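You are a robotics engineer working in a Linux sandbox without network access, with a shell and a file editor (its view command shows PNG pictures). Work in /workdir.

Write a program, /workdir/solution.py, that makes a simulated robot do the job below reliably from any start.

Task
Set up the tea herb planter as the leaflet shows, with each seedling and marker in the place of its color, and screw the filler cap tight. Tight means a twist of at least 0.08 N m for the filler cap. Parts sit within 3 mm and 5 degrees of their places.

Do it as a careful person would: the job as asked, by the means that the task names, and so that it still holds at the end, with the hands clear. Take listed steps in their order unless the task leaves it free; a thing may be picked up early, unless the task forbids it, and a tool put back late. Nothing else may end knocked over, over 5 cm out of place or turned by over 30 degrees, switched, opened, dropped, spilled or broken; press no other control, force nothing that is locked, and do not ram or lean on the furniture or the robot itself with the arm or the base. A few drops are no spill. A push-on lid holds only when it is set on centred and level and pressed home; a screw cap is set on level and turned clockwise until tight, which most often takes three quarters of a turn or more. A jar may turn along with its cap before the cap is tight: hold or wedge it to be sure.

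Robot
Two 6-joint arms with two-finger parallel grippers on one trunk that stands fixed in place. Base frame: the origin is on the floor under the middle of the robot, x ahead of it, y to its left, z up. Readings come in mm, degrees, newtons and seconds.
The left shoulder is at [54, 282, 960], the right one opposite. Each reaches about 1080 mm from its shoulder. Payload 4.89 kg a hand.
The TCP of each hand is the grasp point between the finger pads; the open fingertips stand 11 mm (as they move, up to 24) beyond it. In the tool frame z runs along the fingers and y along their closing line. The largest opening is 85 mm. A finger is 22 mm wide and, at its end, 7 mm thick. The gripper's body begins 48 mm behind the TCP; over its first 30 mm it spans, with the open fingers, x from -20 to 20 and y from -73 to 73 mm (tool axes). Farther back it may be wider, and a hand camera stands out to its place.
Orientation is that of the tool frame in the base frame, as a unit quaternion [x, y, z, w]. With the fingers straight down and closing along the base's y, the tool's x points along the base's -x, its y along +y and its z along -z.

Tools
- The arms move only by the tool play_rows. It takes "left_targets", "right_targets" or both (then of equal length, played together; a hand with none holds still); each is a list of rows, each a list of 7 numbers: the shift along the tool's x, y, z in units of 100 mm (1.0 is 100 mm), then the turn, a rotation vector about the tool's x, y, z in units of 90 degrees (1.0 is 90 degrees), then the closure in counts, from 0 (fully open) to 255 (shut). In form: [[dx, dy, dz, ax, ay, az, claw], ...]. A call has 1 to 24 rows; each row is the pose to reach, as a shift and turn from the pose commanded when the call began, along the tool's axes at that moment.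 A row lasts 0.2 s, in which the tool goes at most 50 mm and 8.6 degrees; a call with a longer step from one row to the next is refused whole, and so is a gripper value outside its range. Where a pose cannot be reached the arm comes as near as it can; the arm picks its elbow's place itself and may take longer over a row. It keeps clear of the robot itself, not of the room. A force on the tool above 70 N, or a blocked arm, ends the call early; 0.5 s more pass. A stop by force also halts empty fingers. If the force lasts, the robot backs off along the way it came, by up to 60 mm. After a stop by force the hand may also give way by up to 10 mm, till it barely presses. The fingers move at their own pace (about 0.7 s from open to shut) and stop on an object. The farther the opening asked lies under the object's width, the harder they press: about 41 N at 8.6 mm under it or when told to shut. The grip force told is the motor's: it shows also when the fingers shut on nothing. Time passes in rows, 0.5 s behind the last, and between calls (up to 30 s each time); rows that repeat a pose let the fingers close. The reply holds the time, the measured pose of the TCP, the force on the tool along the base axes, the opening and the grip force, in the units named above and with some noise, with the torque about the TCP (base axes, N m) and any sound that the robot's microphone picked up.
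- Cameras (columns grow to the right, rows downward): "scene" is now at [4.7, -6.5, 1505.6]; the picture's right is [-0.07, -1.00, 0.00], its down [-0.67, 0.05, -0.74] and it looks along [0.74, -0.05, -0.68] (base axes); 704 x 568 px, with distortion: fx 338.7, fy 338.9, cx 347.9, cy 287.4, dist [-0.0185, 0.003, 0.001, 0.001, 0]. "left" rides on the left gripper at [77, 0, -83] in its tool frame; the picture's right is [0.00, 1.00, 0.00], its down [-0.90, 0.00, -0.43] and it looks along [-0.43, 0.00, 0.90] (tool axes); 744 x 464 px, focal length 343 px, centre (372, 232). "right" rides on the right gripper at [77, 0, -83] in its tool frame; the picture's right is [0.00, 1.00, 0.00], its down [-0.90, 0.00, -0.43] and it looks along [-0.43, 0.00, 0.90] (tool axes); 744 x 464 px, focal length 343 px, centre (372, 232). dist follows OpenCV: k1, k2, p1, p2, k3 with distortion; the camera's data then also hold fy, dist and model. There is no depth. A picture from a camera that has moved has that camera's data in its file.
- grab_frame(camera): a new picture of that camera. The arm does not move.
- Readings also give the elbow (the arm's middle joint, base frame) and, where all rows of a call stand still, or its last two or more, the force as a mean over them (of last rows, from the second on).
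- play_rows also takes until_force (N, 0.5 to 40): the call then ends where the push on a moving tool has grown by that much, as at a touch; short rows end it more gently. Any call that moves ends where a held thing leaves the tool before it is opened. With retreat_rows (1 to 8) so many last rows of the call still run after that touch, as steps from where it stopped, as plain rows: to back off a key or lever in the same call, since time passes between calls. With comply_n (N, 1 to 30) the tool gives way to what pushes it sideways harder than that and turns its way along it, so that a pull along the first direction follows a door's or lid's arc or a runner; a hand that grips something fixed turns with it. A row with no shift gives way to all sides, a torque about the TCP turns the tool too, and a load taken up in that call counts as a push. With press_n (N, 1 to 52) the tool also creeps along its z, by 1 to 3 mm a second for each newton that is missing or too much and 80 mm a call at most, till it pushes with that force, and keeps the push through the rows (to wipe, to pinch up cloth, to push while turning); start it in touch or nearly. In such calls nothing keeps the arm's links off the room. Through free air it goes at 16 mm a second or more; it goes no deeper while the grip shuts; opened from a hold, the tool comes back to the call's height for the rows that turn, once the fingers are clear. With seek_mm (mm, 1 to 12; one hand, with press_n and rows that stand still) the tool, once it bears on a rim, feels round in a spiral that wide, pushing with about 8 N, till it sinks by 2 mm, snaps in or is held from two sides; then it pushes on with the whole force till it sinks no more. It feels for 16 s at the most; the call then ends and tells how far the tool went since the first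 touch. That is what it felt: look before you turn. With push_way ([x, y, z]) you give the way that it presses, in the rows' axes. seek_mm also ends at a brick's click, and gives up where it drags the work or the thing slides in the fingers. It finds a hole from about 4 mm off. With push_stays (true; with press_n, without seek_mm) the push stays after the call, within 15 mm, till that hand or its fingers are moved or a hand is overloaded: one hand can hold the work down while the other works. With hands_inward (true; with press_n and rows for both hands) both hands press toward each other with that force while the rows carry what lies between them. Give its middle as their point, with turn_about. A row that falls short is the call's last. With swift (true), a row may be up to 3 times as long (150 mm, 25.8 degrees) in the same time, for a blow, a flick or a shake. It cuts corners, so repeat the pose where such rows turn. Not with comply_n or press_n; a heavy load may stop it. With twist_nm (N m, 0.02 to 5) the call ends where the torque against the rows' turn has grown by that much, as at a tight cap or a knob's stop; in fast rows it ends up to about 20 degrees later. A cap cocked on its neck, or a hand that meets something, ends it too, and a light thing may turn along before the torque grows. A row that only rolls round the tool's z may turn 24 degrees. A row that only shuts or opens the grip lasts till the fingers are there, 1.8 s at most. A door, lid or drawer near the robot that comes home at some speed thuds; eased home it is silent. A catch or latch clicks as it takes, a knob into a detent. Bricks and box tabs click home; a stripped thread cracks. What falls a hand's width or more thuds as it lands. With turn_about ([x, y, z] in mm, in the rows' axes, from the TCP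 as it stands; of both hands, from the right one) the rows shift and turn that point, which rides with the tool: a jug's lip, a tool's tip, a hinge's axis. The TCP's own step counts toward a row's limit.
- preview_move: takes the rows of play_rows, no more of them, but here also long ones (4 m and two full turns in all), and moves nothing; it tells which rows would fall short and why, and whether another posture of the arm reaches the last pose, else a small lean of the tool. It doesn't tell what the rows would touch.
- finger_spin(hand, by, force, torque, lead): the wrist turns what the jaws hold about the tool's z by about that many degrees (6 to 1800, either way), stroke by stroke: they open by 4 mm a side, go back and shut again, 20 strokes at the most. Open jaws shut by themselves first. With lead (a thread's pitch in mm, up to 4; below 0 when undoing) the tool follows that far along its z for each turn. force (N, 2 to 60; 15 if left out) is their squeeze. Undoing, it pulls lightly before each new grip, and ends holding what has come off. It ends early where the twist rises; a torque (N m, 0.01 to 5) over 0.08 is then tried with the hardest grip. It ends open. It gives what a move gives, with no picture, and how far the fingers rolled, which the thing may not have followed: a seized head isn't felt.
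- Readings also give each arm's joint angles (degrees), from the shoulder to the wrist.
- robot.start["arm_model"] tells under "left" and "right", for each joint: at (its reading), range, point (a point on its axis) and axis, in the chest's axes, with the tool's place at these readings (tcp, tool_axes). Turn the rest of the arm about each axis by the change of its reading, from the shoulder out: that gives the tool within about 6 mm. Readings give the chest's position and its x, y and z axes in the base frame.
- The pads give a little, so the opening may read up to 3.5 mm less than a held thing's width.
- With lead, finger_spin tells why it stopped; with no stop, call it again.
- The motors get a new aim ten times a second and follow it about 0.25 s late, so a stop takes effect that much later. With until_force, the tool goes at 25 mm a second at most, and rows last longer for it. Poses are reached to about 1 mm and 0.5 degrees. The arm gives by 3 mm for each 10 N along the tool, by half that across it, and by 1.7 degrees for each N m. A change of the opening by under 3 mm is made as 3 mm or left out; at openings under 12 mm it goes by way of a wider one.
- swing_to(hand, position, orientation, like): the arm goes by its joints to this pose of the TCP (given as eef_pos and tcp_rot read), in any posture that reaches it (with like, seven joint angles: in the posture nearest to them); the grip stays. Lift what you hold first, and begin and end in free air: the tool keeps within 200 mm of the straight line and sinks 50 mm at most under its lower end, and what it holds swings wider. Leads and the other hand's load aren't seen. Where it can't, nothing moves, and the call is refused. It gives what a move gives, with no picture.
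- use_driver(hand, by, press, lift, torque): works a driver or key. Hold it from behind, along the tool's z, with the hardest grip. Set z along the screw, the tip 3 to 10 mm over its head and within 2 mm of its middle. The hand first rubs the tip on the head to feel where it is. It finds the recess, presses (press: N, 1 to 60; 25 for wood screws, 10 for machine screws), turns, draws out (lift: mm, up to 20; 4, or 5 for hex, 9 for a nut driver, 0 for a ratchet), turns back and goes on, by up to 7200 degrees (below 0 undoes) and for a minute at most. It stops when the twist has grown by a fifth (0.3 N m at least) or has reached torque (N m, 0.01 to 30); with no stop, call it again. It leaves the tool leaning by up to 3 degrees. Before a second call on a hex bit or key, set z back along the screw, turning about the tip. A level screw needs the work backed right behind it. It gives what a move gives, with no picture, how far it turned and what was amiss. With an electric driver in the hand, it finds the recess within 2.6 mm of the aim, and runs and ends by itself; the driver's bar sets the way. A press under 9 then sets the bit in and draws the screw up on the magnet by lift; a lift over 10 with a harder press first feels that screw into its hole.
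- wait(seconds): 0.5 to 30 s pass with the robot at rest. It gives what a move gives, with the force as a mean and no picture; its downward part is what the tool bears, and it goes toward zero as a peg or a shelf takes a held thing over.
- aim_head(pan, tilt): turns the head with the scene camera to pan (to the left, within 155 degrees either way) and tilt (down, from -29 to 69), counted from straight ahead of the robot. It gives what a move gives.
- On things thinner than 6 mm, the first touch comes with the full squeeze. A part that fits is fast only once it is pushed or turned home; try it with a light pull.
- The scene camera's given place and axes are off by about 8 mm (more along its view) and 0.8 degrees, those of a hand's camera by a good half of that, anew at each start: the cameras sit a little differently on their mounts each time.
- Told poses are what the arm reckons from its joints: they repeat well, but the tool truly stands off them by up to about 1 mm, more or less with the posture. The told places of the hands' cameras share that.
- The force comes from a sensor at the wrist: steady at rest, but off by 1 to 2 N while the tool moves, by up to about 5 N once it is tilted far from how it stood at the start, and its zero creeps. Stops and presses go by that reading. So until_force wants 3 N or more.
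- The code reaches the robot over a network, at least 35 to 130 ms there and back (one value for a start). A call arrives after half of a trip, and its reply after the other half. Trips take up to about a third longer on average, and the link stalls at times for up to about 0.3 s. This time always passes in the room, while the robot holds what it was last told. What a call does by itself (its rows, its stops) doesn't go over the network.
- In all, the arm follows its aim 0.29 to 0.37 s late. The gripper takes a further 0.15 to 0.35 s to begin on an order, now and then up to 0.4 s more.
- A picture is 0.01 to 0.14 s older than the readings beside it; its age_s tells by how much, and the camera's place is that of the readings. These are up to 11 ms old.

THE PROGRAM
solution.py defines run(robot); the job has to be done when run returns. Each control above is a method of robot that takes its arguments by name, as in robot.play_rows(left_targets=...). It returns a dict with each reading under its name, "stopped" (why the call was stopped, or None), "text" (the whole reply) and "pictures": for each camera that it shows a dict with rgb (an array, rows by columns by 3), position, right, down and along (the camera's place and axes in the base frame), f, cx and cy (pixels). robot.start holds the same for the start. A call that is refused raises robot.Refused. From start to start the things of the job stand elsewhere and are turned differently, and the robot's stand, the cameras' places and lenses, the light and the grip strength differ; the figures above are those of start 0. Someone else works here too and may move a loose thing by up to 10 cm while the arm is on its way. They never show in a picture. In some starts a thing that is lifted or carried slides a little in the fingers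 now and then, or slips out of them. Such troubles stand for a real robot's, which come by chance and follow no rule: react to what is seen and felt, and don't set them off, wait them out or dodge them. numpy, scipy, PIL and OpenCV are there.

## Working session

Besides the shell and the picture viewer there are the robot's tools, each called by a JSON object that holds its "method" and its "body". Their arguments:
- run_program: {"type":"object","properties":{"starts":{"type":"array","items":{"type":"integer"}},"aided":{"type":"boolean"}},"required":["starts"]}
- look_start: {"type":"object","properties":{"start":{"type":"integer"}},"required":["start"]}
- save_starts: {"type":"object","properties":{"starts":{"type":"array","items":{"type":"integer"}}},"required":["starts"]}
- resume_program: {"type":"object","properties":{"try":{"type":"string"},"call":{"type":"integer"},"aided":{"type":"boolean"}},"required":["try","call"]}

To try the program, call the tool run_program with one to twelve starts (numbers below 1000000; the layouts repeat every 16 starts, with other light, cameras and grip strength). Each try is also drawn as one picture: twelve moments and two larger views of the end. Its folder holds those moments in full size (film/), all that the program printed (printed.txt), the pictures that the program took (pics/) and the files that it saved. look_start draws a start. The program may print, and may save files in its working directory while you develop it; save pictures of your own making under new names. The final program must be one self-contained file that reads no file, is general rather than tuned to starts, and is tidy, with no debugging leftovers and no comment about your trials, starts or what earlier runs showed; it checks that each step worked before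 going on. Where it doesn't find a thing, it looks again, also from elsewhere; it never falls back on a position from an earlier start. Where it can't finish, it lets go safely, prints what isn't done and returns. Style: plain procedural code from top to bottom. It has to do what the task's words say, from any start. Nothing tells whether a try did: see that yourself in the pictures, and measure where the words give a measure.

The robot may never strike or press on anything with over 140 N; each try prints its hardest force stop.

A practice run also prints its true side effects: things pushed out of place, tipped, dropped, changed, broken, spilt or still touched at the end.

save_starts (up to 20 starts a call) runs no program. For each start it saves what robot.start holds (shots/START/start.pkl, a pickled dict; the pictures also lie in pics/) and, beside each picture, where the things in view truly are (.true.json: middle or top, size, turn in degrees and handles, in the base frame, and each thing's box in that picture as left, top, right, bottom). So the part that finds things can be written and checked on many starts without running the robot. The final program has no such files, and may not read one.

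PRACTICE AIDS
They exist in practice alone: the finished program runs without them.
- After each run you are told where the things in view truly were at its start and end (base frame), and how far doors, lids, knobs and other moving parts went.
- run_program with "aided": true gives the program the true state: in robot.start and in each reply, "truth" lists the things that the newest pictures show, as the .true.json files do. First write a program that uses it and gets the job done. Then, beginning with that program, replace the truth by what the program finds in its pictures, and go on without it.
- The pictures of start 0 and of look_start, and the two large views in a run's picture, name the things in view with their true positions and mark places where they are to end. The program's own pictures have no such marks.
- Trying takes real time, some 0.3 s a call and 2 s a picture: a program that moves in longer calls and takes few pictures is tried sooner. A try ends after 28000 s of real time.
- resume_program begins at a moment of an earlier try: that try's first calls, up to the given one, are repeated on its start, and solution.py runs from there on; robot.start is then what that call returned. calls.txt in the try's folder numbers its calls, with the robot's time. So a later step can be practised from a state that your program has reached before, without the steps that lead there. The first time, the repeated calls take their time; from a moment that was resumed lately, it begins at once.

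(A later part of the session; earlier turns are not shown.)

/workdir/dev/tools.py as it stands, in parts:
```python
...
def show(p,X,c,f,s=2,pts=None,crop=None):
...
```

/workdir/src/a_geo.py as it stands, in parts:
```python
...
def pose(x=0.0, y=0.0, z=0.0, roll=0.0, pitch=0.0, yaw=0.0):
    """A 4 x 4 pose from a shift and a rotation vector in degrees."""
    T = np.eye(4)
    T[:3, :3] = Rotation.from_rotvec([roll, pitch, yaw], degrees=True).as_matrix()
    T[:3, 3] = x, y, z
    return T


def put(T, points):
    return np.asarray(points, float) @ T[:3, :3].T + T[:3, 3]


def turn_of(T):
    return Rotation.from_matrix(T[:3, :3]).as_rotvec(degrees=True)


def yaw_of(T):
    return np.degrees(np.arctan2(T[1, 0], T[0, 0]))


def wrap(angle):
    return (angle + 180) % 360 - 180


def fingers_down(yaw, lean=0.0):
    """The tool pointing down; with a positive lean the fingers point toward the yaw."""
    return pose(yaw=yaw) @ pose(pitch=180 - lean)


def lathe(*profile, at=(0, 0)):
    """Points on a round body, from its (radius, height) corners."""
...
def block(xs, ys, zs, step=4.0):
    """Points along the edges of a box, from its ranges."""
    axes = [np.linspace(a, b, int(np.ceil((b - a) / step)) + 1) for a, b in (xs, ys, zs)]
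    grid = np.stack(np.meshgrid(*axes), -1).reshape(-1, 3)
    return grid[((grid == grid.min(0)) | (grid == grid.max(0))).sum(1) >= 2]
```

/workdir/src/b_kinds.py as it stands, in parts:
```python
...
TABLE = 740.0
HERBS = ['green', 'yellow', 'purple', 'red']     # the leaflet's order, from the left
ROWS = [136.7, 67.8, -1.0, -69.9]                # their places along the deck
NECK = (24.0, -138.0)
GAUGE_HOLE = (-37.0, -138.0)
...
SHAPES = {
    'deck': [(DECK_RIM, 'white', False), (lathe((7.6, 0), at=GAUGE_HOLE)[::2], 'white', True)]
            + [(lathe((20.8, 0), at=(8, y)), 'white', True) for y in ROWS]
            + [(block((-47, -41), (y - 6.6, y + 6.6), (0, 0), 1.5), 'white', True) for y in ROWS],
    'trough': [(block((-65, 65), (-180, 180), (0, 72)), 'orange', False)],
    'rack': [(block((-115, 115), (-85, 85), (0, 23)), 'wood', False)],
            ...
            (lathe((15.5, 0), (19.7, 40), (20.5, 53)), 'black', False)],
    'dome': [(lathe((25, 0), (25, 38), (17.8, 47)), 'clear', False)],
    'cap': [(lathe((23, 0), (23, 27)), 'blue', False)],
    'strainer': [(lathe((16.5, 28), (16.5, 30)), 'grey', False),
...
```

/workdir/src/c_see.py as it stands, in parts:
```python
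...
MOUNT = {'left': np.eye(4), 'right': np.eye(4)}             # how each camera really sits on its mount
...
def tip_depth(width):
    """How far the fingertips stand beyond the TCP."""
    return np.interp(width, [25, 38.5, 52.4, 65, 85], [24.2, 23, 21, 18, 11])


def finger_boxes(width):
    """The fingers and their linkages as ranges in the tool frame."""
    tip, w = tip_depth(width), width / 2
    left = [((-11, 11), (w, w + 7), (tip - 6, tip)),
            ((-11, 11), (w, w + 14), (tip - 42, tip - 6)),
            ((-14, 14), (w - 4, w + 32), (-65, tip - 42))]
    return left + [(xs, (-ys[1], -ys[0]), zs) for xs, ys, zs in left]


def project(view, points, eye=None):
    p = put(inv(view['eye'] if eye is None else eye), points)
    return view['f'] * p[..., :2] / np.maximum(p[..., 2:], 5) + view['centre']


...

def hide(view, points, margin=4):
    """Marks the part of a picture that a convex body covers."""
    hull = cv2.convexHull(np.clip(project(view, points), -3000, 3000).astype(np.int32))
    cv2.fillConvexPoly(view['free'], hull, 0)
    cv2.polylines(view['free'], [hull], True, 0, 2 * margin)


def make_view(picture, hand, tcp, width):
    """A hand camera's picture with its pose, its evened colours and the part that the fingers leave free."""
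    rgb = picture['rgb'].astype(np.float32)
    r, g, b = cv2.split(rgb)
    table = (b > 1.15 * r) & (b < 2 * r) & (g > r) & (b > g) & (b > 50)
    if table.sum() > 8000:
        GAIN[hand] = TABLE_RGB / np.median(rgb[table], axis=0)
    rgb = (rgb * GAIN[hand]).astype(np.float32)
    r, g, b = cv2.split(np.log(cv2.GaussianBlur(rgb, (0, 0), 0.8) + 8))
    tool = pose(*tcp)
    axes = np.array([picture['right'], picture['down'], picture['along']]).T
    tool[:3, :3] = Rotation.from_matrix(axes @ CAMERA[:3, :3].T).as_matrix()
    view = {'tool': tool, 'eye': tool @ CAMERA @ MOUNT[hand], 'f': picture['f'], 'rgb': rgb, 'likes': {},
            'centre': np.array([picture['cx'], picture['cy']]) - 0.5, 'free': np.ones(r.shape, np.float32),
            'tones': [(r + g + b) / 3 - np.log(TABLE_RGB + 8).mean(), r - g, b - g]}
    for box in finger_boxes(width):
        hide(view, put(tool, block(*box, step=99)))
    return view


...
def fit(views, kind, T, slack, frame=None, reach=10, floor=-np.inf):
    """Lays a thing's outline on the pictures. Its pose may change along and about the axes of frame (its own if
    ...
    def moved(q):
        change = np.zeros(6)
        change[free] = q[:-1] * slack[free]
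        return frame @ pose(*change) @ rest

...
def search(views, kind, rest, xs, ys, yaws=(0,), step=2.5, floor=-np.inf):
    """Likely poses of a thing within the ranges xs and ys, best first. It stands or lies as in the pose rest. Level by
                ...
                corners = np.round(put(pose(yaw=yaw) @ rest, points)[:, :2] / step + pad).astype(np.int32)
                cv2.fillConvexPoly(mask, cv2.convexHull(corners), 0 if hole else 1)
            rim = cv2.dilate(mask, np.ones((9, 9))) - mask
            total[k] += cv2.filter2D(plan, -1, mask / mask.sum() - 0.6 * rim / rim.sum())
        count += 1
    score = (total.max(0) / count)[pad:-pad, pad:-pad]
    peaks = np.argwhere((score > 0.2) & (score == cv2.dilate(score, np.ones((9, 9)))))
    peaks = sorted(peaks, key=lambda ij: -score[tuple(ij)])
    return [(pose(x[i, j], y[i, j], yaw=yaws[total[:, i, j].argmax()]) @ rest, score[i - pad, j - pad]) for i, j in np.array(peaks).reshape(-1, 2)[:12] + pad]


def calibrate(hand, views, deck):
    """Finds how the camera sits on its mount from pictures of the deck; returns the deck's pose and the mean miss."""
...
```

View /workdir/v/a.png

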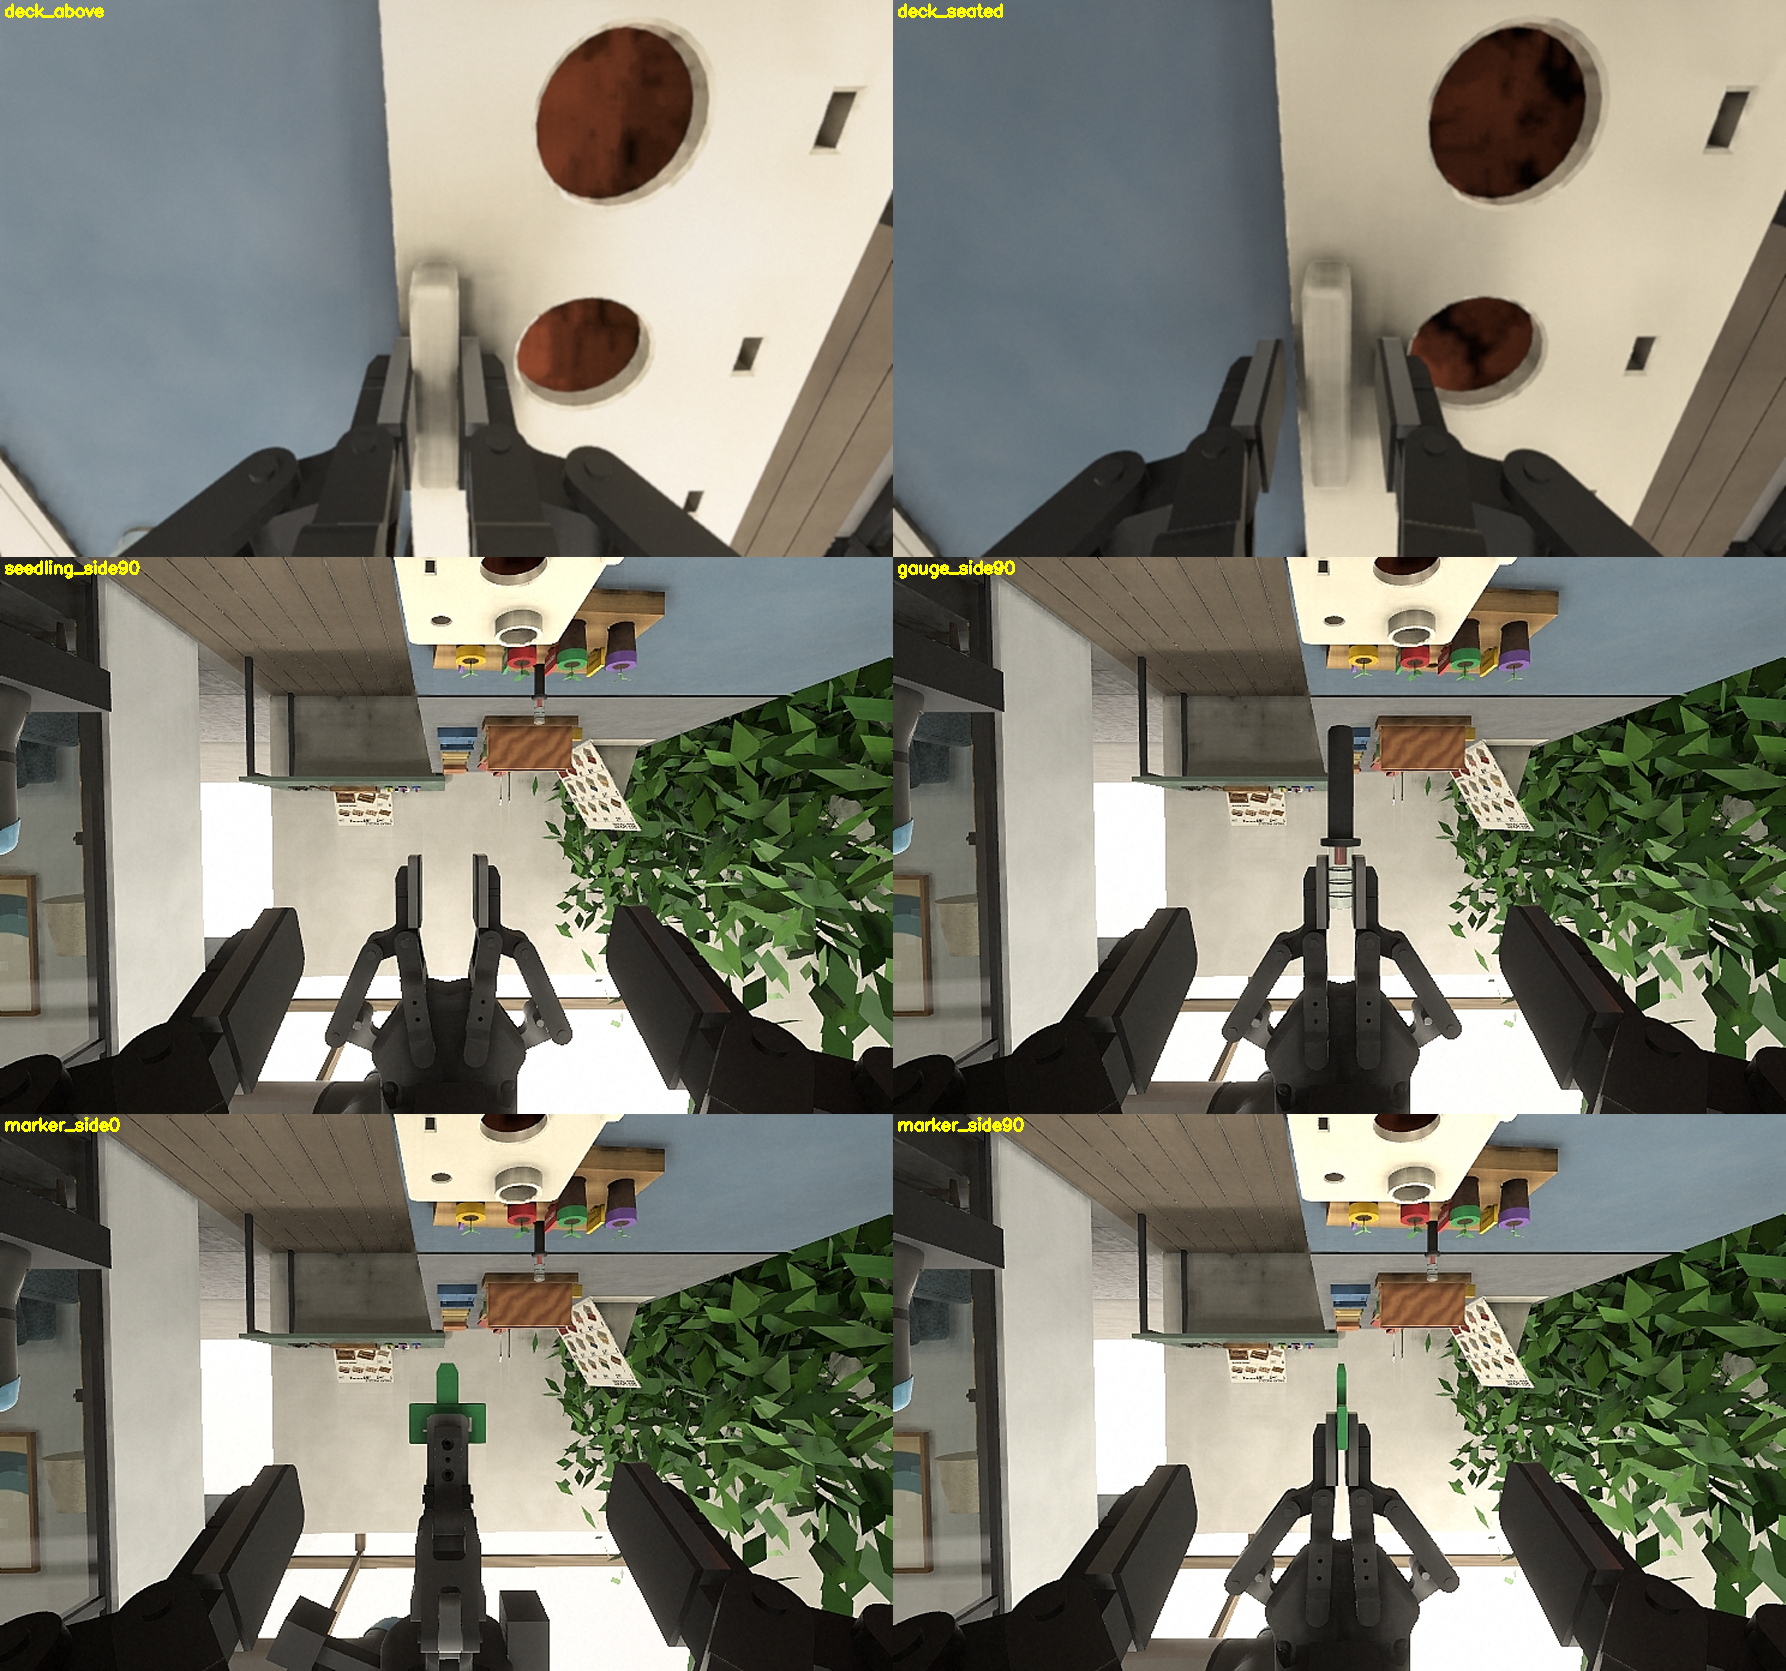

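```bash
cd /workdir; python3 - <<'E'
s=open('src/b_kinds.py').read()
s=s.replace("(lathe((25, 0), (25, 38), (17.8, 47)), 'clear'","(lathe((24.5, 0), (24.5, 38), (17.8, 47)), 'clear'").replace("lathe((23, 0), (23, 27))","lathe((22.6, 0), (22.6, 27))")
s=s.replace("""[(block((-65, 65), (-180, 180), (0, 72)), 'orange', False)]""","""[(np.array([p for p in block((-65, 65), (-180, 180), (2, 71)) if abs(p[0]) < 58 or abs(p[1]) < 173]),
                'orange', False)]""")
s+='''
# What the hand has to keep clear of, beyond those outlines.
BODIES = {kind: [np.vstack([points for points, _, _ in pieces])] for kind, pieces in SHAPES.items()}
BODIES['deck'] += [block((47.5, 59.5), (-35, 35), (0, 20)), lathe((18.7, 0), (18.7, 12), at=NECK)]
BODIES['gauge'] = [lathe((11, 0), (11, 65), (7, 66), (7, 105))]
for herb in HERBS:
    BODIES[herb + ' seedling'] = [lathe((12, 0), (15.5, 48), (15.5, 78))]

# How each thing is taken: where the fingertips go, in its own frame; the opening asked on the way to it, for holding
# it and for letting go; the opening that it leaves; and by how much the hand may lean.
LEANS = (0, 10, 20, 30, -20, -30, -45, -55)
GRIPS = {
    'deck': {'at': (53.5, 0, 5), 'open': 26, 'hold': 0, 'release': 26, 'width': 12, 'leans': (0,)},
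    'trough': {'at': (-63, 150, 56), 'open': 30, 'hold': 0, 'release': 24, 'width': 4, 'leans': (0, 10, 20, 30, 40)},
    'strainer': {'at': (0, 0, 22), 'open': 50, 'hold': 30, 'release': 43, 'width': 33, 'leans': LEANS},
    'cap': {'at': (0, 0, 11), 'open': 62, 'hold': 42, 'release': 56, 'width': 45, 'leans': LEANS},
    'pot': {'at': (0, 0, 44), 'open': 58, 'hold': 36, 'release': 50, 'width': 39, 'leans': LEANS},
    'seedling': {'at': (0, 0, 50.5), 'open': 48, 'hold': 24, 'release': 40, 'width': 26, 'leans': LEANS},
    'dome': {'at': (0, 0, 20), 'open': 66, 'hold': 44.5, 'release': 57, 'width': 48.5, 'leans': LEANS},
    'marker': {'at': (0, 0, 33), 'open': 24, 'hold': 0, 'release': 14, 'width': 5, 'leans': LEANS},
    'gauge': {'at': (0, 0, 70), 'open': 32, 'hold': 10, 'release': 24, 'width': 14, 'leans': LEANS},
}
'''
open('src/b_kinds.py','w').write(s)
s=open('src/c_see.py').read()
s=s.replace("""            ((-11, 11), (w, w + 14), (tip - 42, tip - 6)),
            ((-14, 14), (w - 4, w + 32), (-65, tip - 42))]""","""            ((-11, 11), (w, w + 14), (tip - 40, tip - 6)),
            ((-14, 14), (w - 4, w + 25), (tip - 56, tip - 40)),
            ((-16, 16), (w - 4, min(w + 45, 75)), (-62, tip - 56))]""")
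a=s.index("def hide"); b=s.index("def make_view")
s=s[:a]+'''def behind(view, bodies, margin=4):
    """The view without the parts of the picture that these convex bodies cover."""
    free = view['free'].copy()
    for points in bodies:
        hull = cv2.convexHull(np.clip(project(view, points), -3000, 3000).astype(np.int32))
        cv2.fillConvexPoly(free, hull, 0)
        cv2.polylines(free, [hull], True, 0, 2 * margin)
    return dict(view, free=free)


'''+s[b:]
s=s.replace("""    for box in finger_boxes(width):
        hide(view, put(tool, block(*box, step=99)))
    return view""","""    return behind(view, [put(tool, block(*box, step=99)) for box in finger_boxes(width)])""")
s=s.replace("""    return [(pose(x[i, j], y[i, j], yaw=yaws[total[:, i, j].argmax()]) @ rest, score[i - pad, j - pad]) for i, j in np.array(peaks).reshape(-1, 2)[:12] + pad]""",
"""    return [pose(x[i, j], y[i, j], yaw=yaws[total[:, i, j].argmax()]) @ rest for i, j in np.reshape(peaks, (-1, 2))[:12] + pad]""")
open('src/c_see.py','w').write(s)
E
cat > src/d_move.py <<'E'


# ---------------------------------------------------------------- moving

READINGS = {}
OPENING = {'left': 85.0, 'right': 85.0}
CLEAR = TABLE + 148          # above everything on the table
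SIDE = {'left': 1, 'right': -1}
HAND_BOXES = [((-20, 20), (-40, 40), (-62, -48)), ((-20, 20), (-75, 75), (-95, -62)), ((-40, 40), (-40, 40), (-250, -95)),
              ((64, 100), (-14, 14), (-117, -81)), ((-56, -28), (-15, 15), (-122, -81))]


class Trouble(Exception):
    """A step that did not work."""


def tool_pose(hand):
    T = pose(*READINGS[hand + '_eef_pos'])
    T[:3, :3] = Rotation.from_quat(READINGS[hand + '_tcp_rot']).as_matrix()
    return T


def arm_state(hand, tool):
    """The arm's heading, its stretch from shoulder to wrist and its wrist's roll at a pose of the tool."""
    wrist = put(tool, [0, 0, -242]) - [60, 420 * SIDE[hand], 960]
    heading = np.arctan2(wrist[1], wrist[0]) + SIDE[hand] * np.arcsin(134 / norm(wrist[:2]))
    across = np.array([-np.sin(heading), np.cos(heading), 0])
    link = np.cross(tool[:3, 2], across)
    link /= norm(link)
    roll = np.arctan2(link @ tool[:3, 1], -link @ tool[:3, 0])
    return np.degrees(heading), norm(wrist - 100 * link + 134 * SIDE[hand] * across), np.degrees(roll)


def reachable(hand, tool):
    _, stretch, roll = arm_state(hand, tool)
    return stretch < 803 and abs(roll) < 166


def yaw_and_lean(hand, tool):
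    """As for fingers_down, with the yaw counted the way that the wrist can turn."""
    heading = arm_state(hand, tool)[0]
    yaw = heading + wrap(np.degrees(np.arctan2(-tool[0, 1], tool[1, 1])) - heading)
    ahead, _, up = put(pose(yaw=-yaw), tool[:3, 2])
    return np.array([yaw, np.degrees(np.arctan2(ahead, -up))])


def at_height(T, z):
    return pose(z=z - T[2, 3]) @ T


def play(robot, hand, path, **options):
    start = inv(tool_pose(hand))
    claw = int(round(255 * (1 - OPENING[hand] / 85)))
    rows = [[*((start @ T)[:3, 3] / 100).tolist(), *(turn_of(start @ T) / 90).tolist(), claw] for T in path]
    READINGS.update(robot.play_rows(**{hand + '_targets': rows}, **options))
    return READINGS['stopped']


def move(robot, hand, *stops, step=40.0, **options):
    """Goes straight from stop to stop. Returns True if a touch that was asked for ended the move early."""
    path = [tool_pose(hand)]
    for stop in stops:
        start = path[-1]
        shift, turn = stop[:3, 3] - start[:3, 3], turn_of(inv(start) @ stop)
        count = int(max(norm(shift) / step, norm(turn) / 7.5)) + 1
        path += [pose(*shift * k / count) @ start @ pose(0, 0, 0, *turn * k / count) for k in range(1, count + 1)]
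    path = path[1:] + path[-1:]
    for first in range(0, len(path), 22):
        rows = path[first:first + 22]
        stopped = play(robot, hand, rows, **options)
        if stopped and options:
            return True
        if norm(tool_pose(hand)[:3, 3] - rows[-1][:3, 3]) > 6:
            raise Trouble(f'the {hand} hand did not get where it was sent: {stopped or "out of reach"}')
    return False


def settle(robot, hand, tool):
    """Goes to a pose and takes out what error is left."""
    for _ in range(3):
        move(robot, hand, tool, step=20)
        error = inv(tool) @ tool_pose(hand)
        if norm(error[:3, 3]) < 0.35 and norm(turn_of(error)) < 0.25:
            return


def travel(robot, hand, tool, hang=30.0):
    """Goes to a pose by way of the free air. What the hand holds hangs that far under its TCP."""
    now = tool_pose(hand)
    height = CLEAR + hang
    if now[2, 3] < height - 3:
        move(robot, hand, at_height(now, height), step=25)
        now = tool_pose(hand)
    goal = at_height(tool, max(tool[2, 3], height))
    start, end = (np.r_[T[:3, 3], yaw_and_lean(hand, T)] for T in (now, goal))
    stops = []
    for k in np.linspace(0, 1, int(norm(end - start) / 120 + abs(end[3] - start[3]) / 40) + 2)[1:-1]:
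        x, y, z, yaw, lean = start + k * (end - start)
        stop = pose(x, y, z) @ fingers_down(yaw, lean)
        while arm_state(hand, stop)[1] > 785:
            stop = pose(-10) @ stop
        stops.append(stop)
    move(robot, hand, *stops, goal)
    if goal[2, 3] > tool[2, 3]:
        move(robot, hand, tool, step=25)


def set_fingers(robot, hand, width):
    """Opens or shuts the fingers; returns the opening that they came to."""
    if width != OPENING[hand]:
        OPENING[hand] = width
        for _ in range(3):
            if not play(robot, hand, [tool_pose(hand)] * 2):
                break
    return READINGS[hand + '_grip_width']


def look(robot, hand):
    picture = robot.grab_frame(camera=hand)['pictures'][hand]
    return make_view(picture, hand, READINGS[hand + '_eef_pos'], READINGS[hand + '_grip_width'])


def park(robot, hand):
    travel(robot, hand, pose(640, 420 * SIDE[hand], 1000) @ fingers_down(0))


def room(tool, width, points):
    """How near the hand comes to any of these points."""
    boxes = np.array(finger_boxes(width) + HAND_BOXES)
    p = put(inv(tool), points)[:, None]
    return norm(np.maximum(np.maximum(boxes[..., 0] - p, p - boxes[..., 1]), 0), axis=2).min()


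def bodies_of(things):
    return [put(T, points) for kind, T in things for points in BODIES[kind]]


def best_pose(hand, tools, width, bodies, hang):
    """Of these poses of the tool, the one in reach that has the most room, with its cost."""
    bodies = [b for b in bodies if norm(b - tools[0][:3, 3], axis=1).min() < 160]
    best = (np.inf, None)
    for tool in tools:
        if reachable(hand, tool) and reachable(hand, at_height(tool, CLEAR + hang)):
            cost = abs(yaw_and_lean(hand, tool)[0]) / 30
            for points in bodies:
                if cost < best[0]:
                    gap = room(tool, width, points)
                    cost += max(0, 12 - gap) ** 2 + 500 * (gap < 1.5)
            if cost < best[0]:
                best = (cost, tool)
    return best
E
cat > src/e_job.py <<'E'


# ---------------------------------------------------------------- finding things

FIXED = {}          # the poses of the deck, the trough and the rack, as last seen
PLACED = []         # (kind, pose on the deck) of the parts that are in their places
ON_TABLE = ['pot', 'dome', 'cap', 'strainer']
IN_RACK = [herb + part for part in (' seedling', ' marker') for herb in HERBS] + ['gauge']
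RACK_TOP = TABLE + 23
LOOKOUTS = {        # x, y, z, yaw and lean of the tool
    'left': [(740, 220, 1040, 0, 0), (860, 280, 1000, 0, 14), (800, 420, 1030, 0, 5), (900, 160, 1000, 0, 25)],
    'right': [(790, -350, 1030, 0, 0), (860, -410, 1000, 0, 5), (740, -220, 1040, 0, 0), (900, -280, 1000, 0, 25)],
}


def look_from(robot, hand, x, y, z, yaw, lean):
    travel(robot, hand, pose(x, y, z) @ fingers_down(yaw, lean))
    return look(robot, hand)


def on_planter():
    return [(kind, FIXED['deck'] @ seat) for kind, seat in PLACED]


def find(views, kind, near=None):
    """The poses of all things of a kind that stand in view; with near, those round that pose, nearest first."""
    xs, ys = ((640, 1220), (-640, 560)) if near is None else near[:2, 3:] + [-120, 120]
    rest, yaws, step, floor, slack = pose(z=TABLE), (0,), 2.5, -np.inf, [5, 5, 0, 0, 0, 0]
    if kind in ('deck', 'trough', 'rack'):
        rest, yaws, step, slack = pose(z=TABLE + 16 * (kind == 'deck')), range(-60, 61, 4), 4, [20, 20, 0, 0, 0, 5]
    elif kind in IN_RACK:
        rest, floor = pose(z=TABLE + 5, yaw=yaw_of(FIXED['rack'])), RACK_TOP
    found = []
    for guess in search(views, kind, rest, xs, ys, yaws, step, floor)[:3 if len(yaws) > 1 else 8]:
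        T, share = fit(views, kind, guess, slack, reach=3 * step, floor=floor)
        if share > 0.55 and all(norm(T[:3, 3] - other[:3, 3]) > 15 for other in found):
            found.append(T)
    return found if near is None else sorted(found, key=lambda T: norm(T[:2, 3] - near[:2, 3]))


def loose_things(views, hand, near=None):
    """The parts in view that are still to be placed by this hand."""
    if hand == 'right':
        FIXED['rack'] = (find(views, 'rack', FIXED['rack']) + [FIXED['rack']])[0]
    views = [behind(view, bodies_of(on_planter())) for view in views]
    placed = [kind for kind, _ in PLACED]
    return [(kind, T) for kind in (ON_TABLE if hand == 'left' else IN_RACK)
            if placed.count(kind) < (4 if kind in ('pot', 'dome') else 1) for T in find(views, kind, near)]


def survey(robot, hand, wanted):
    """Looks over the hand's side of the table, from more places as long as the wanted kind isn't seen."""
    views = []
    for spot in LOOKOUTS[hand]:
        views.append(look_from(robot, hand, *spot))
        if len(views) > 1:
            things = loose_things(views[-2:], hand)
            if any(kind == wanted for kind, _ in things):
                return things
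    raise Trouble(f'the {wanted} is nowhere to be seen')


def study_deck(robot, hand):
    """Looks at the lying deck from several sides, which tells how the hand's camera sits."""
    side = SIDE[hand]
    for y, z in ((180, 1040), (60, 1060), (260, 1060)):
        views = [look_from(robot, hand, 740, side * y - 60, z, 0, 0)]
        decks = find(views, 'deck') or search(views, 'deck', pose(z=TABLE + 16), (640, 1000), (-300, 200), range(-60, 61, 4), 4)
        if decks:
            for x, y, z, yaw, lean in ((0, 190, 130, 0, 0), (30, 90, 125, 80, 0), (0, 10, 150, 0, 20),
                                       (10, -70, 135, 20, -15), (30, 50, 145, -110, 0)):
                views.append(look_from(robot, hand, *put(decks[0], [x, side * y, z + 25]), side * yaw, lean))
            FIXED['deck'], miss = calibrate(hand, views, decks[0])
            if miss < 0.5:
                return
    raise Trouble(f'the {hand} hand does not see the deck well')


def find_big(robot, hand, kind):
    for spot in LOOKOUTS[hand][::1 if kind == 'rack' else -1]:
        found = find([look_from(robot, hand, *spot)], kind)
        if found:
            FIXED[kind] = found[0]
            return
    raise Trouble(f'the {kind} is nowhere to be seen')


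def locate_deck(view, hidden=()):
    """Measures the seated deck anew, as the planter slides easily. Returns whether it was seen well."""
    view = behind(view, bodies_of(on_planter() + list(hidden)), 6)
    T, share = fit([view], 'deck', at_height(pose(*FIXED['deck'][:3, 3], yaw=yaw_of(FIXED['deck'])), TABLE + 80),
                   [8, 8, 0.5, 0.05, 0.05, 2], reach=12)
    if share > 0.6:
        FIXED['deck'], FIXED['trough'] = T, T @ pose(z=-80)
    return share > 0.6


# ---------------------------------------------------------------- taking and setting down

def grip_of(kind):
    return GRIPS[kind.split()[-1]]


def grip_pose(kind, yaw, lean):
    """The tool's pose in the frame of the thing that it holds."""
    grip = grip_of(kind)
    rise = 8 * np.cos(np.radians(lean)) + 11 * abs(np.sin(np.radians(lean)))
    return pose(*grip['at']) @ pose(z=rise) @ fingers_down(yaw, lean) @ pose(z=8 - tip_depth(grip['width']))


def turns_of(kind):
    """The turns about its own axis that make no difference to a thing."""
    return [pose(yaw=a) for a in (range(-180, 180, 15) if grip_of(kind)['width'] > 12 else [0])]


def plan_grasp(hand, kind, T, things, seat):
    """The grip that has the most room both where the thing is and where it goes."""
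    grip, turns = grip_of(kind), turns_of(kind)
    here = bodies_of([(k, U) for k, U in things + list(FIXED.items()) + on_planter()
                      if k != kind or norm(U[:2, 3] - T[:2, 3]) > 20])
    there = bodies_of([('deck', FIXED['deck'])] + on_planter())
    best = (np.inf, None)
    for yaw in {'deck': [90], 'trough': [-90], 'marker': [90, -90]}.get(kind.split()[-1], [0]):
        for lean in grip['leans']:
            G = grip_pose(kind, yaw, lean)
            hang = max(G[2, 3], 30) if seat is not None else 30
            cost, tool = best_pose(hand, [T @ turn @ G for turn in turns], grip['open'], here, hang)
            cost += abs(lean) / 2 + max(0, lean - 20)
            if seat is not None and cost < best[0]:
                cost += best_pose(hand, [FIXED['deck'] @ seat @ turn @ G for turn in turns], grip['release'], there, hang)[0]
            if cost < best[0]:
                best = (cost, tool)
    return best


def take(robot, hand, kind, T, things, seat=None):
    """Grips a thing last seen at T, following it if it has been moved. Returns its pose in the tool's frame, or
    None if it is not in the hand."""
    grip = grip_of(kind)
    floor = RACK_TOP if kind in IN_RACK else -np.inf
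    set_fingers(robot, hand, grip['open'])
    for _ in range(4):
        cost, tool = plan_grasp(hand, kind, T, things, seat)
        if tool is None:
            raise Trouble(f'the {kind} is out of reach')
        above = tool[2, 3] + 55
        if norm(tool_pose(hand)[:3, 3] - at_height(tool, above)[:3, 3]) > 8:
            travel(robot, hand, at_height(tool, above))
        view = look(robot, hand)
        seen = find([view], kind, T)
        if not seen:
            return None
        others = [(k, U) for k, U in loose_things([view], hand, T)
                  if all(norm(U[:2, 3] - V[:2, 3]) > 8 for _, V in things + [(kind, seen[0])])]
        things = things + others
        shift, T, before = norm(seen[0][:2, 3] - T[:2, 3]), seen[0], T
        if shift < 6 and not others:
            tool = T @ inv(before) @ tool
            break
    else:
        return None
    settle(robot, hand, at_height(tool, above))
    if move(robot, hand, tool, step=5, until_force=4):
        move(robot, hand, at_height(tool, above), step=20)
        return None
    width = set_fingers(robot, hand, grip['hold'])
    if width < max(grip['width'] - 2.5, grip['hold'] + 0.5) or width > grip['width'] + 3:
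        set_fingers(robot, hand, grip['open'])
        move(robot, hand, at_height(tool, above), step=20)
        return None
    held = inv(tool_pose(hand)) @ T
    return pose(y=-put(held, grip['at'])[1]) @ held


def still_held(hand, kind):
    grip = grip_of(kind)
    return READINGS[hand + '_grip_width'] > max(grip['width'] - 2.5, grip['hold'] + 0.5)


def set_down(robot, hand, kind, held, seat, depth, short=0.0):
    """Lowers the held part into its seat on the deck, which it enters that deep, and lets go that short of it."""
    grip = grip_of(kind)
    hang = max(inv(held)[2, 3], 30)
    there = bodies_of([('deck', FIXED['deck'])] + on_planter())
    _, tool = best_pose(hand, [FIXED['deck'] @ seat @ turn @ inv(held) for turn in turns_of(kind)], grip['release'], there, hang)
    if tool is None:
        raise Trouble(f'the place of the {kind} is out of reach')
    on_deck = inv(FIXED['deck']) @ tool
    travel(robot, hand, pose(z=depth + 25) @ tool, hang)
    view = look(robot, hand)
    if not still_held(hand, kind):
        return False
    if not locate_deck(view, [(kind, view['tool'] @ held)]):
        raise Trouble('the deck is not where it was')
    for dx, dy in ((0, 0), (1.2, 0), (-1.2, 0), (0, 1.2), (0, -1.2), (2.4, 0), (-2.4, 0)):
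        tool = FIXED['deck'] @ on_deck @ pose(dx, dy)
        settle(robot, hand, pose(z=depth + 4) @ tool)
        move(robot, hand, pose(z=short) @ tool, step=2, until_force=4)
        if tool_pose(hand)[2, 3] - tool[2, 3] < short + 3:
            break
    else:
        raise Trouble(f'the {kind} does not go into its place')
    set_fingers(robot, hand, grip['release'])
    move(robot, hand, pose(z=70) @ tool_pose(hand), step=12)
    view = look(robot, hand)
    return True


def place(robot, hand, kind, seat, depth, short=0.0):
    """Brings one part of a kind to its seat."""
    for _ in range(4):
        things = survey(robot, hand, kind)
        T = min((T for k, T in things if k == kind), key=lambda T: T[0, 3])
        held = take(robot, hand, kind, T, things, seat)
        if held is not None and set_down(robot, hand, kind, held, seat, depth, short):
            PLACED.append((kind, seat))
            return
    raise Trouble(f'the {kind} could not be placed')


# ---------------------------------------------------------------- the steps

def slide_path(start, end, things):
    """Poses of the trough on its way between the other things."""
    points = np.vstack(bodies_of(things))[:, :2]
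    path = []
    for k in np.linspace(0, 1, 11)[1:]:
        x, y = start[:2, 3] + k * (end[:2, 3] - start[:2, 3])
        yaw = yaw_of(start) + min(1, 1.5 * k) * (yaw_of(end) - yaw_of(start))
        choices = []
        for dy in range(-40, 41, 4):
            for turn in (0, -3, 3, -6, 6):
                T = pose(x, y + dy, TABLE, yaw=yaw + turn)
                gap = (abs((points - T[:2, 3]) @ T[:2, :2]) - [65, 180]).max(1).min()
                jump = norm((put(T, [-63, 150, 0]) - put((path or [start])[-1], [-63, 150, 0]))[1:])
                choices.append((max(0, 14 - gap) ** 2 + abs(dy) / 10 + abs(turn) / 2 + jump / 8, len(choices), T))
        path.append(min(choices)[2])
    return path


def make_room_for_handle(robot):
    """Draws the deck forward by its handle's ends if the trough stands too near for a grip on its faces."""
    deck = FIXED['deck']
    if room(deck @ grip_pose('deck', 90, 0), GRIPS['deck']['open'], put(FIXED['trough'], BODIES['trough'][0])) > 4:
        return
    tool = deck @ pose(51, 0, 6 + tip_depth(70)) @ fingers_down(0)
    set_fingers(robot, 'right', 85)
    travel(robot, 'right', pose(z=50) @ tool)
    if not move(robot, 'right', tool, step=5, until_force=4):
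        set_fingers(robot, 'right', 66)
        move(robot, 'right', pose(-28) @ tool, step=5)
        set_fingers(robot, 'right', 85)
        FIXED['deck'] = pose(-28) @ deck


def put_deck_on(robot, things):
    """The trough stands too far off for the work to come: one hand lifts the deck, the other draws the trough
    into its place, and the deck goes on it there."""
    for _ in range(3):
        make_room_for_handle(robot)
        deck_held = take(robot, 'right', 'deck', FIXED['deck'], things)
        if deck_held is not None:
            break
        find_big(robot, 'right', 'deck')
    else:
        raise Trouble('the deck could not be taken')
    lying = tool_pose('right') @ deck_held
    lying = pose(*lying[:2, 3], TABLE, yaw=yaw_of(lying))
    path = slide_path(FIXED['trough'], lying, things + [('rack', FIXED['rack'])])
    aside = path[-1] @ pose(0, -65, 80 + 36)
    move(robot, 'right', at_height(tool_pose('right'), (aside @ inv(deck_held))[2, 3]), step=12)
    move(robot, 'right', aside @ inv(deck_held), step=15)
    FIXED['deck'] = aside

    for _ in range(3):
        wall_held = take(robot, 'left', 'trough', FIXED['trough'], things)
        if wall_held is not None:
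            break
        find_big(robot, 'left', 'trough')
    else:
        raise Trouble('the trough could not be taken')
    start = tool_pose('left') @ wall_held
    path = slide_path(start, lying, things + [('rack', FIXED['rack'])])
    move(robot, 'left', *[at_height(T, start[2, 3]) @ inv(wall_held) for T in path], step=12)
    trough = tool_pose('left') @ wall_held
    set_fingers(robot, 'left', GRIPS['trough']['release'])

    travel(robot, 'left', trough @ pose(60, 215, 250) @ fingers_down(0))
    move(robot, 'right', trough @ pose(45, -65, 80 + 36) @ inv(deck_held), step=15)
    view = look(robot, 'left')
    trough, share = fit([behind(view, [put(tool_pose('right') @ deck_held, block((-68, 68), (-183, 183), (-16, 0)))])],
                        'trough', trough, [5, 5, 0.5, 0, 0, 2])
    if share < 0.5:
        raise Trouble('the trough is not where it was drawn')
    goal = trough @ pose(z=80 + 14)
    settle(robot, 'right', goal @ inv(deck_held))
    deck, share = fit([look(robot, 'left')], 'deck', goal, [5, 5, 5, 2, 1, 2])
    tool = goal @ inv(deck) @ tool_pose('right')
    for dx, dy in ((0, 0), (1.5, 0), (-1.5, 0), (0, 1.5), (0, -1.5)):
        settle(robot, 'right', pose(dx, dy) @ tool)
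        move(robot, 'right', pose(dx, dy, -15) @ tool, step=1.5, until_force=5)
        if tool[2, 3] - tool_pose('right')[2, 3] > 11:
            break
    else:
        raise Trouble('the deck does not go onto the trough')
    set_fingers(robot, 'right', GRIPS['deck']['release'])
    FIXED['deck'] = trough @ pose(z=80)
    park(robot, 'right')
    if not locate_deck(look(robot, 'left')):
        raise Trouble('the deck does not sit on the trough')


def screw_cap_tight(robot):
    """The left hand holds the planter down while the right one turns the cap."""
    set_fingers(robot, 'left', 0)
    press = FIXED['deck'] @ pose(-18, 102, tip_depth(0)) @ fingers_down(-90)
    travel(robot, 'left', pose(z=4) @ press)
    play(robot, 'left', [tool_pose('left')] * 8, press_n=15, push_stays=True)
    set_fingers(robot, 'right', 58)
    grip = pose(*NECK, 21 + tip_depth(45)) @ fingers_down(0)
    travel(robot, 'right', FIXED['deck'] @ pose(z=70) @ grip)
    locate_deck(look(robot, 'right'))
    settle(robot, 'right', FIXED['deck'] @ pose(z=25) @ grip)
    move(robot, 'right', FIXED['deck'] @ grip, step=4, until_force=4)
    for _ in range(3):
        READINGS.update(robot.finger_spin(hand='right', by=900, force=20, torque=0.16, lead=3))
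        print(READINGS['text'][-400:])
        if 'torque asked' in (READINGS['stopped'] or ''):
            break
    else:
        raise Trouble('the cap does not get tight')
    PLACED[-1] = ('cap', pose(*NECK, 4.5))
    move(robot, 'right', pose(z=70) @ tool_pose('right'), step=15)
    look(robot, 'right')
    park(robot, 'right')


def run(robot):
    READINGS.update(robot.start)
    try:
        park(robot, 'left')
        study_deck(robot, 'right')
        find_big(robot, 'right', 'trough')
        find_big(robot, 'right', 'rack')
        park(robot, 'right')
        deck = FIXED['deck']
        study_deck(robot, 'left')
        things = survey(robot, 'left', 'pot')
        park(robot, 'left')
        put_deck_on(robot, things)
        place(robot, 'left', 'strainer', pose(*NECK, -16), 28, 7)
        place(robot, 'left', 'cap', pose(*NECK, 11.5), 2, -1)
        screw_cap_tight(robot)
        for y in ROWS[::-1]:
            place(robot, 'left', 'pot', pose(8, y, -40), 40)
        park(robot, 'left')
        for herb, y in zip(HERBS, ROWS):
            place(robot, 'right', herb + ' seedling', pose(8, y, -36), 49, 0.5)
        park(robot, 'right')
        for y in ROWS[::-1]:
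            place(robot, 'left', 'dome', pose(8, y, 2.5), 40)
        park(robot, 'left')
        for herb, y in zip(HERBS, ROWS):
            place(robot, 'right', herb + ' marker', pose(-44, y, -22), 22)
        place(robot, 'right', 'gauge', pose(*GAUGE_HOLE, -61.5), 61.5)
        park(robot, 'right')
    except (Trouble, robot.Refused) as trouble:
        print('Not done:', trouble)
E
cat > src/z_dev.py <<'E'


# ================= development hooks =================
import sys, pickle, time, traceback
np.set_printoptions(precision=1, suppress=True, linewidth=160)
DEV = dict(log=[], truth=[], lines=[])
def dev(*a):
    DEV['lines'].append(f"{READINGS.get('clock', 0):6.1f} " + ' '.join(str(x) for x in a))
def P6(T): return np.r_[T[:3, 3], turn_of(T)]
def short(x):
    if isinstance(x, np.ndarray) and x.shape == (4, 4): return str(P6(x))
    if isinstance(x, (float, np.floating)): return f'{x:.2f}'
    if isinstance(x, (tuple, list)): return '(' + ' '.join(short(y) for y in x[:9]) + ')'
    return str(x)[:60]
def look(robot, hand):
    r = robot.grab_frame(camera=hand); picture = r['pictures'][hand]
    f = sys._getframe(1); names = []
    while f and f.f_code.co_name != 'run':
        names.append(f.f_code.co_name + (':' + f.f_locals['kind'] if isinstance(f.f_locals.get('kind'), str) else '')); f = f.f_back
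    held = sys._getframe(1).f_locals.get('held')
    DEV['log'].append(dict(n=len(DEV['log']), tag=[n for n in names if not n.startswith(('look_from', 'wrapped'))][0], hand=hand, pic={k: v for k, v in picture.items() if k != 'rgb'},
        read={k: v for k, v in READINGS.items() if k.startswith(hand) or k == 'clock'}, truth=r.get('truth'), mount=MOUNT[hand], held=held, fixed=dict(FIXED), placed=list(PLACED)))
    dev('look', DEV['log'][-1]['n'], hand, DEV['log'][-1]['tag'], 'w', READINGS[hand + '_grip_width'], 'gf', READINGS[hand + '_grip_force'])
    return make_view(picture, hand, READINGS[hand + '_eef_pos'], READINGS[hand + '_grip_width'])
def trace(name, show):
    fn = globals()[name]
    def wrapped(*a, **k):
        r = fn(*a, **k)
        s = show(a, k, r)
        if s: dev(name, s)
        return r
    globals()[name] = wrapped
trace('play', lambda a, k, r: (r or k) and f"{a[1]} {list(k)} z {READINGS[a[1] + '_eef_pos'][2]} of {a[2][-1][2, 3]:.1f} F {READINGS[a[1] + '_contact_force']} {(r or '')[:60]}")
trace('set_fingers', lambda a, k, r: f"{a[1]} {a[2]} -> {r} gf {READINGS[a[1] + '_grip_force']}")
trace('calibrate', lambda a, k, r: f"{a[0]} {short(r)} {short(MOUNT[a[0]])}")
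trace('plan_grasp', lambda a, k, r: f"{a[1]} at {short(a[2])} cost {r[0]:.0f} {None if r[1] is None else yaw_and_lean(a[0], r[1])}")
trace('locate_deck', lambda a, k, r: f"{r} {short(FIXED['deck'])}")
trace('take', lambda a, k, r: f"{a[2]} {short(r)}")
trace('survey', lambda a, k, r: ' '.join(f"{k[:3]}{k.split()[-1][0]}{T[0,3]:.0f},{T[1,3]:.0f}" for k, T in r))
trace('fit', lambda a, k, r: sys._getframe(2).f_code.co_name not in ('find', 'calibrate') and f"{a[1]} share {r[1]:.2f} moved {short(inv(a[2]) @ r[0])}")
real_run = run
def run(robot):
    t0 = time.process_time()
    try:
        real_run(robot)
    except Exception:
        print(traceback.format_exc()[-900:])
    pickle.dump(DEV['log'], open('log.pkl', 'wb')); open('trace.txt', 'w').write('\n'.join(DEV['lines']) + '\n')
    print('placed', len(PLACED), 'cpu', round(time.process_time() - t0))
E
cat > dev/build.sh <<'E'
#!/bin/bash
cd /workdir; cat src/a_geo.py src/b_kinds.py src/c_see.py src/d_move.py src/e_job.py > solution.py
[ "$1" = final ] || cat src/z_dev.py >> solution.py
python3 -c "import ast;ast.parse(open('solution.py').read())" && wc -l solution.py; python3 -m pyflakes solution.py 2>/dev/null
E
chmod +x dev/build.sh; dev/build.sh; python3 -c "
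import solution as s, numpy as np
for h,p in (('left',(626.7,263.3,1097.1)),('right',(569.5,-212.1,1070.8))): print(s.arm_state(h,s.pose(*p)@s.fingers_down(0)), s.yaw_and_lean(h,s.pose(*p)@s.fingers_down(-160,-30)))
"
```

```text
893 solution.py
(np.float64(-2.2830943457397344), np.float64(605.77724411333), np.float64(-2.2830943457397344)) [-160.  -30.]
(np.float64(8.10394422259058), np.float64(559.0890545330162), np.float64(8.10394422259058)) [-160.  -30.]
```

{"method": "run_program", "body": {"starts": [0], "aided": true}}

```text
start 0: the program ran to its end; ended at 56 s after 38 calls; force stops 0; side effects: none; picture: runs/010_start0/film.png
truly, at the start (base frame, mm): planter trough middle [953.0, -47.0, 776.0], turned -91.0 degrees; planter deck middle [746.0, -75.0, 758.0], turned -89.0 degrees; filler strainer middle [765.0, 356.0, 760.0], turned -127.0 degrees; net pot middle [720.0, 181.0, 766.0], turned -98.0 degrees; net pot middle [706.0, 289.0, 766.0], turned -87.0 degrees; net pot middle [800.0, 172.0, 766.0], turned -100.0 degrees; net pot middle [790.0, 263.0, 766.0], turned -92.0 degrees; mint seedling middle [840.0, -329.0, 784.0], turned -95.0 degrees; chamomile seedling middle [728.0, -319.0, 784.0], turned -95.0 degrees; lavender seedling middle [895.0, -333.0, 784.0], turned -95.0 degrees; hibiscus seedling middle [784.0, -324.0, 784.0], turned -95.0 degrees; seedling dome middle [891.0, 197.0, 763.0], turned -98.0 degrees; seedling dome middle [891.0, 294.0, 763.0], turned -85.0 degrees; seedling dome middle [1013.0, 182.0, 763.0], turned -112.0 degrees; seedling dome middle [1034.0, 302.0, 763.0], turned -89.0 degrees; mint marker middle [779.0, -387.0, 767.0], turned -95.0 degrees
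truly, at the end (base frame, mm): planter trough middle [953.0, -47.0, 776.0], turned -91.0 degrees; planter deck middle [746.0, -75.0, 758.0], turned -89.0 degrees; net pot middle [720.0, 181.0, 766.0], turned -98.0 degrees; net pot middle [800.0, 172.0, 766.0], turned -100.0 degrees; net pot middle [790.0, 263.0, 766.0], turned -92.0 degrees; mint seedling middle [840.0, -329.0, 784.0], turned -95.0 degrees; chamomile seedling middle [728.0, -319.0, 784.0], turned -95.0 degrees; lavender seedling middle [895.0, -333.0, 784.0], turned -95.0 degrees; hibiscus seedling middle [784.0, -324.0, 784.0], turned -95.0 degrees; seedling dome middle [891.0, 197.0, 763.0], turned -98.0 degrees; seedling dome middle [891.0, 294.0, 763.0], turned -85.0 degrees; seedling dome middle [1013.0, 182.0, 763.0], turned -112.0 degrees; seedling dome middle [1034.0, 302.0, 763.0], turned -89.0 degrees; mint marker middle [779.0, -387.0, 767.0], turned -95.0 degrees; chamomile marker middle [890.0, -396.0, 767.0], turned -95.0 degrees; lavender marker middle [723.0, -382.0, 767.0], turned -95.0 degrees
Not done: the left hand did not get where it was sent: out of reach
placed 0 cpu 3
```

```bash
cd /workdir; cat runs/010_start0/trace.txt | cut -c1-200; tail -3 runs/010_start0/calls.txt; ls runs/010_start0/pics | head -8
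```

```text
   4.2 look 0 right study_deck w 85.1 gf 0.1
   7.3 look 1 right study_deck w 85.1 gf 0.0
  12.8 look 2 right study_deck w 85.1 gf 0.1
  17.2 look 3 right study_deck w 85.1 gf 0.1
  20.4 look 4 right study_deck w 85.1 gf 0.0
  25.4 look 5 right study_deck w 85.1 gf 0.1
  25.4 calibrate right ([746.  -75.  756.    0.   -0.    0.9] 0.13) [ 3.2 -1.9  0.4  0.2 -0.1  0.3]
  30.9 look 6 right find_big:trough w 85.1 gf 0.0
  33.4 look 7 right find_big:trough w 85.1 gf 0.1
  35.5 look 8 right find_big:rack w 85.1 gf 0.1
  41.0 look 9 left study_deck w 85.1 gf 0.0
  44.1 look 10 left study_deck w 85.1 gf 0.2
  49.6 look 11 left study_deck w 85.1 gf 0.1
  54.0 look 12 left study_deck w 85.1 gf 0.0
36 54.0 s play_rows
37 54.1 s grab_frame
38 55.8 s play_rows
000_left.json
000_left.png
000_right.json
000_right.png
000_scene.json
000_scene.png
003_right.json
003_right.png
```

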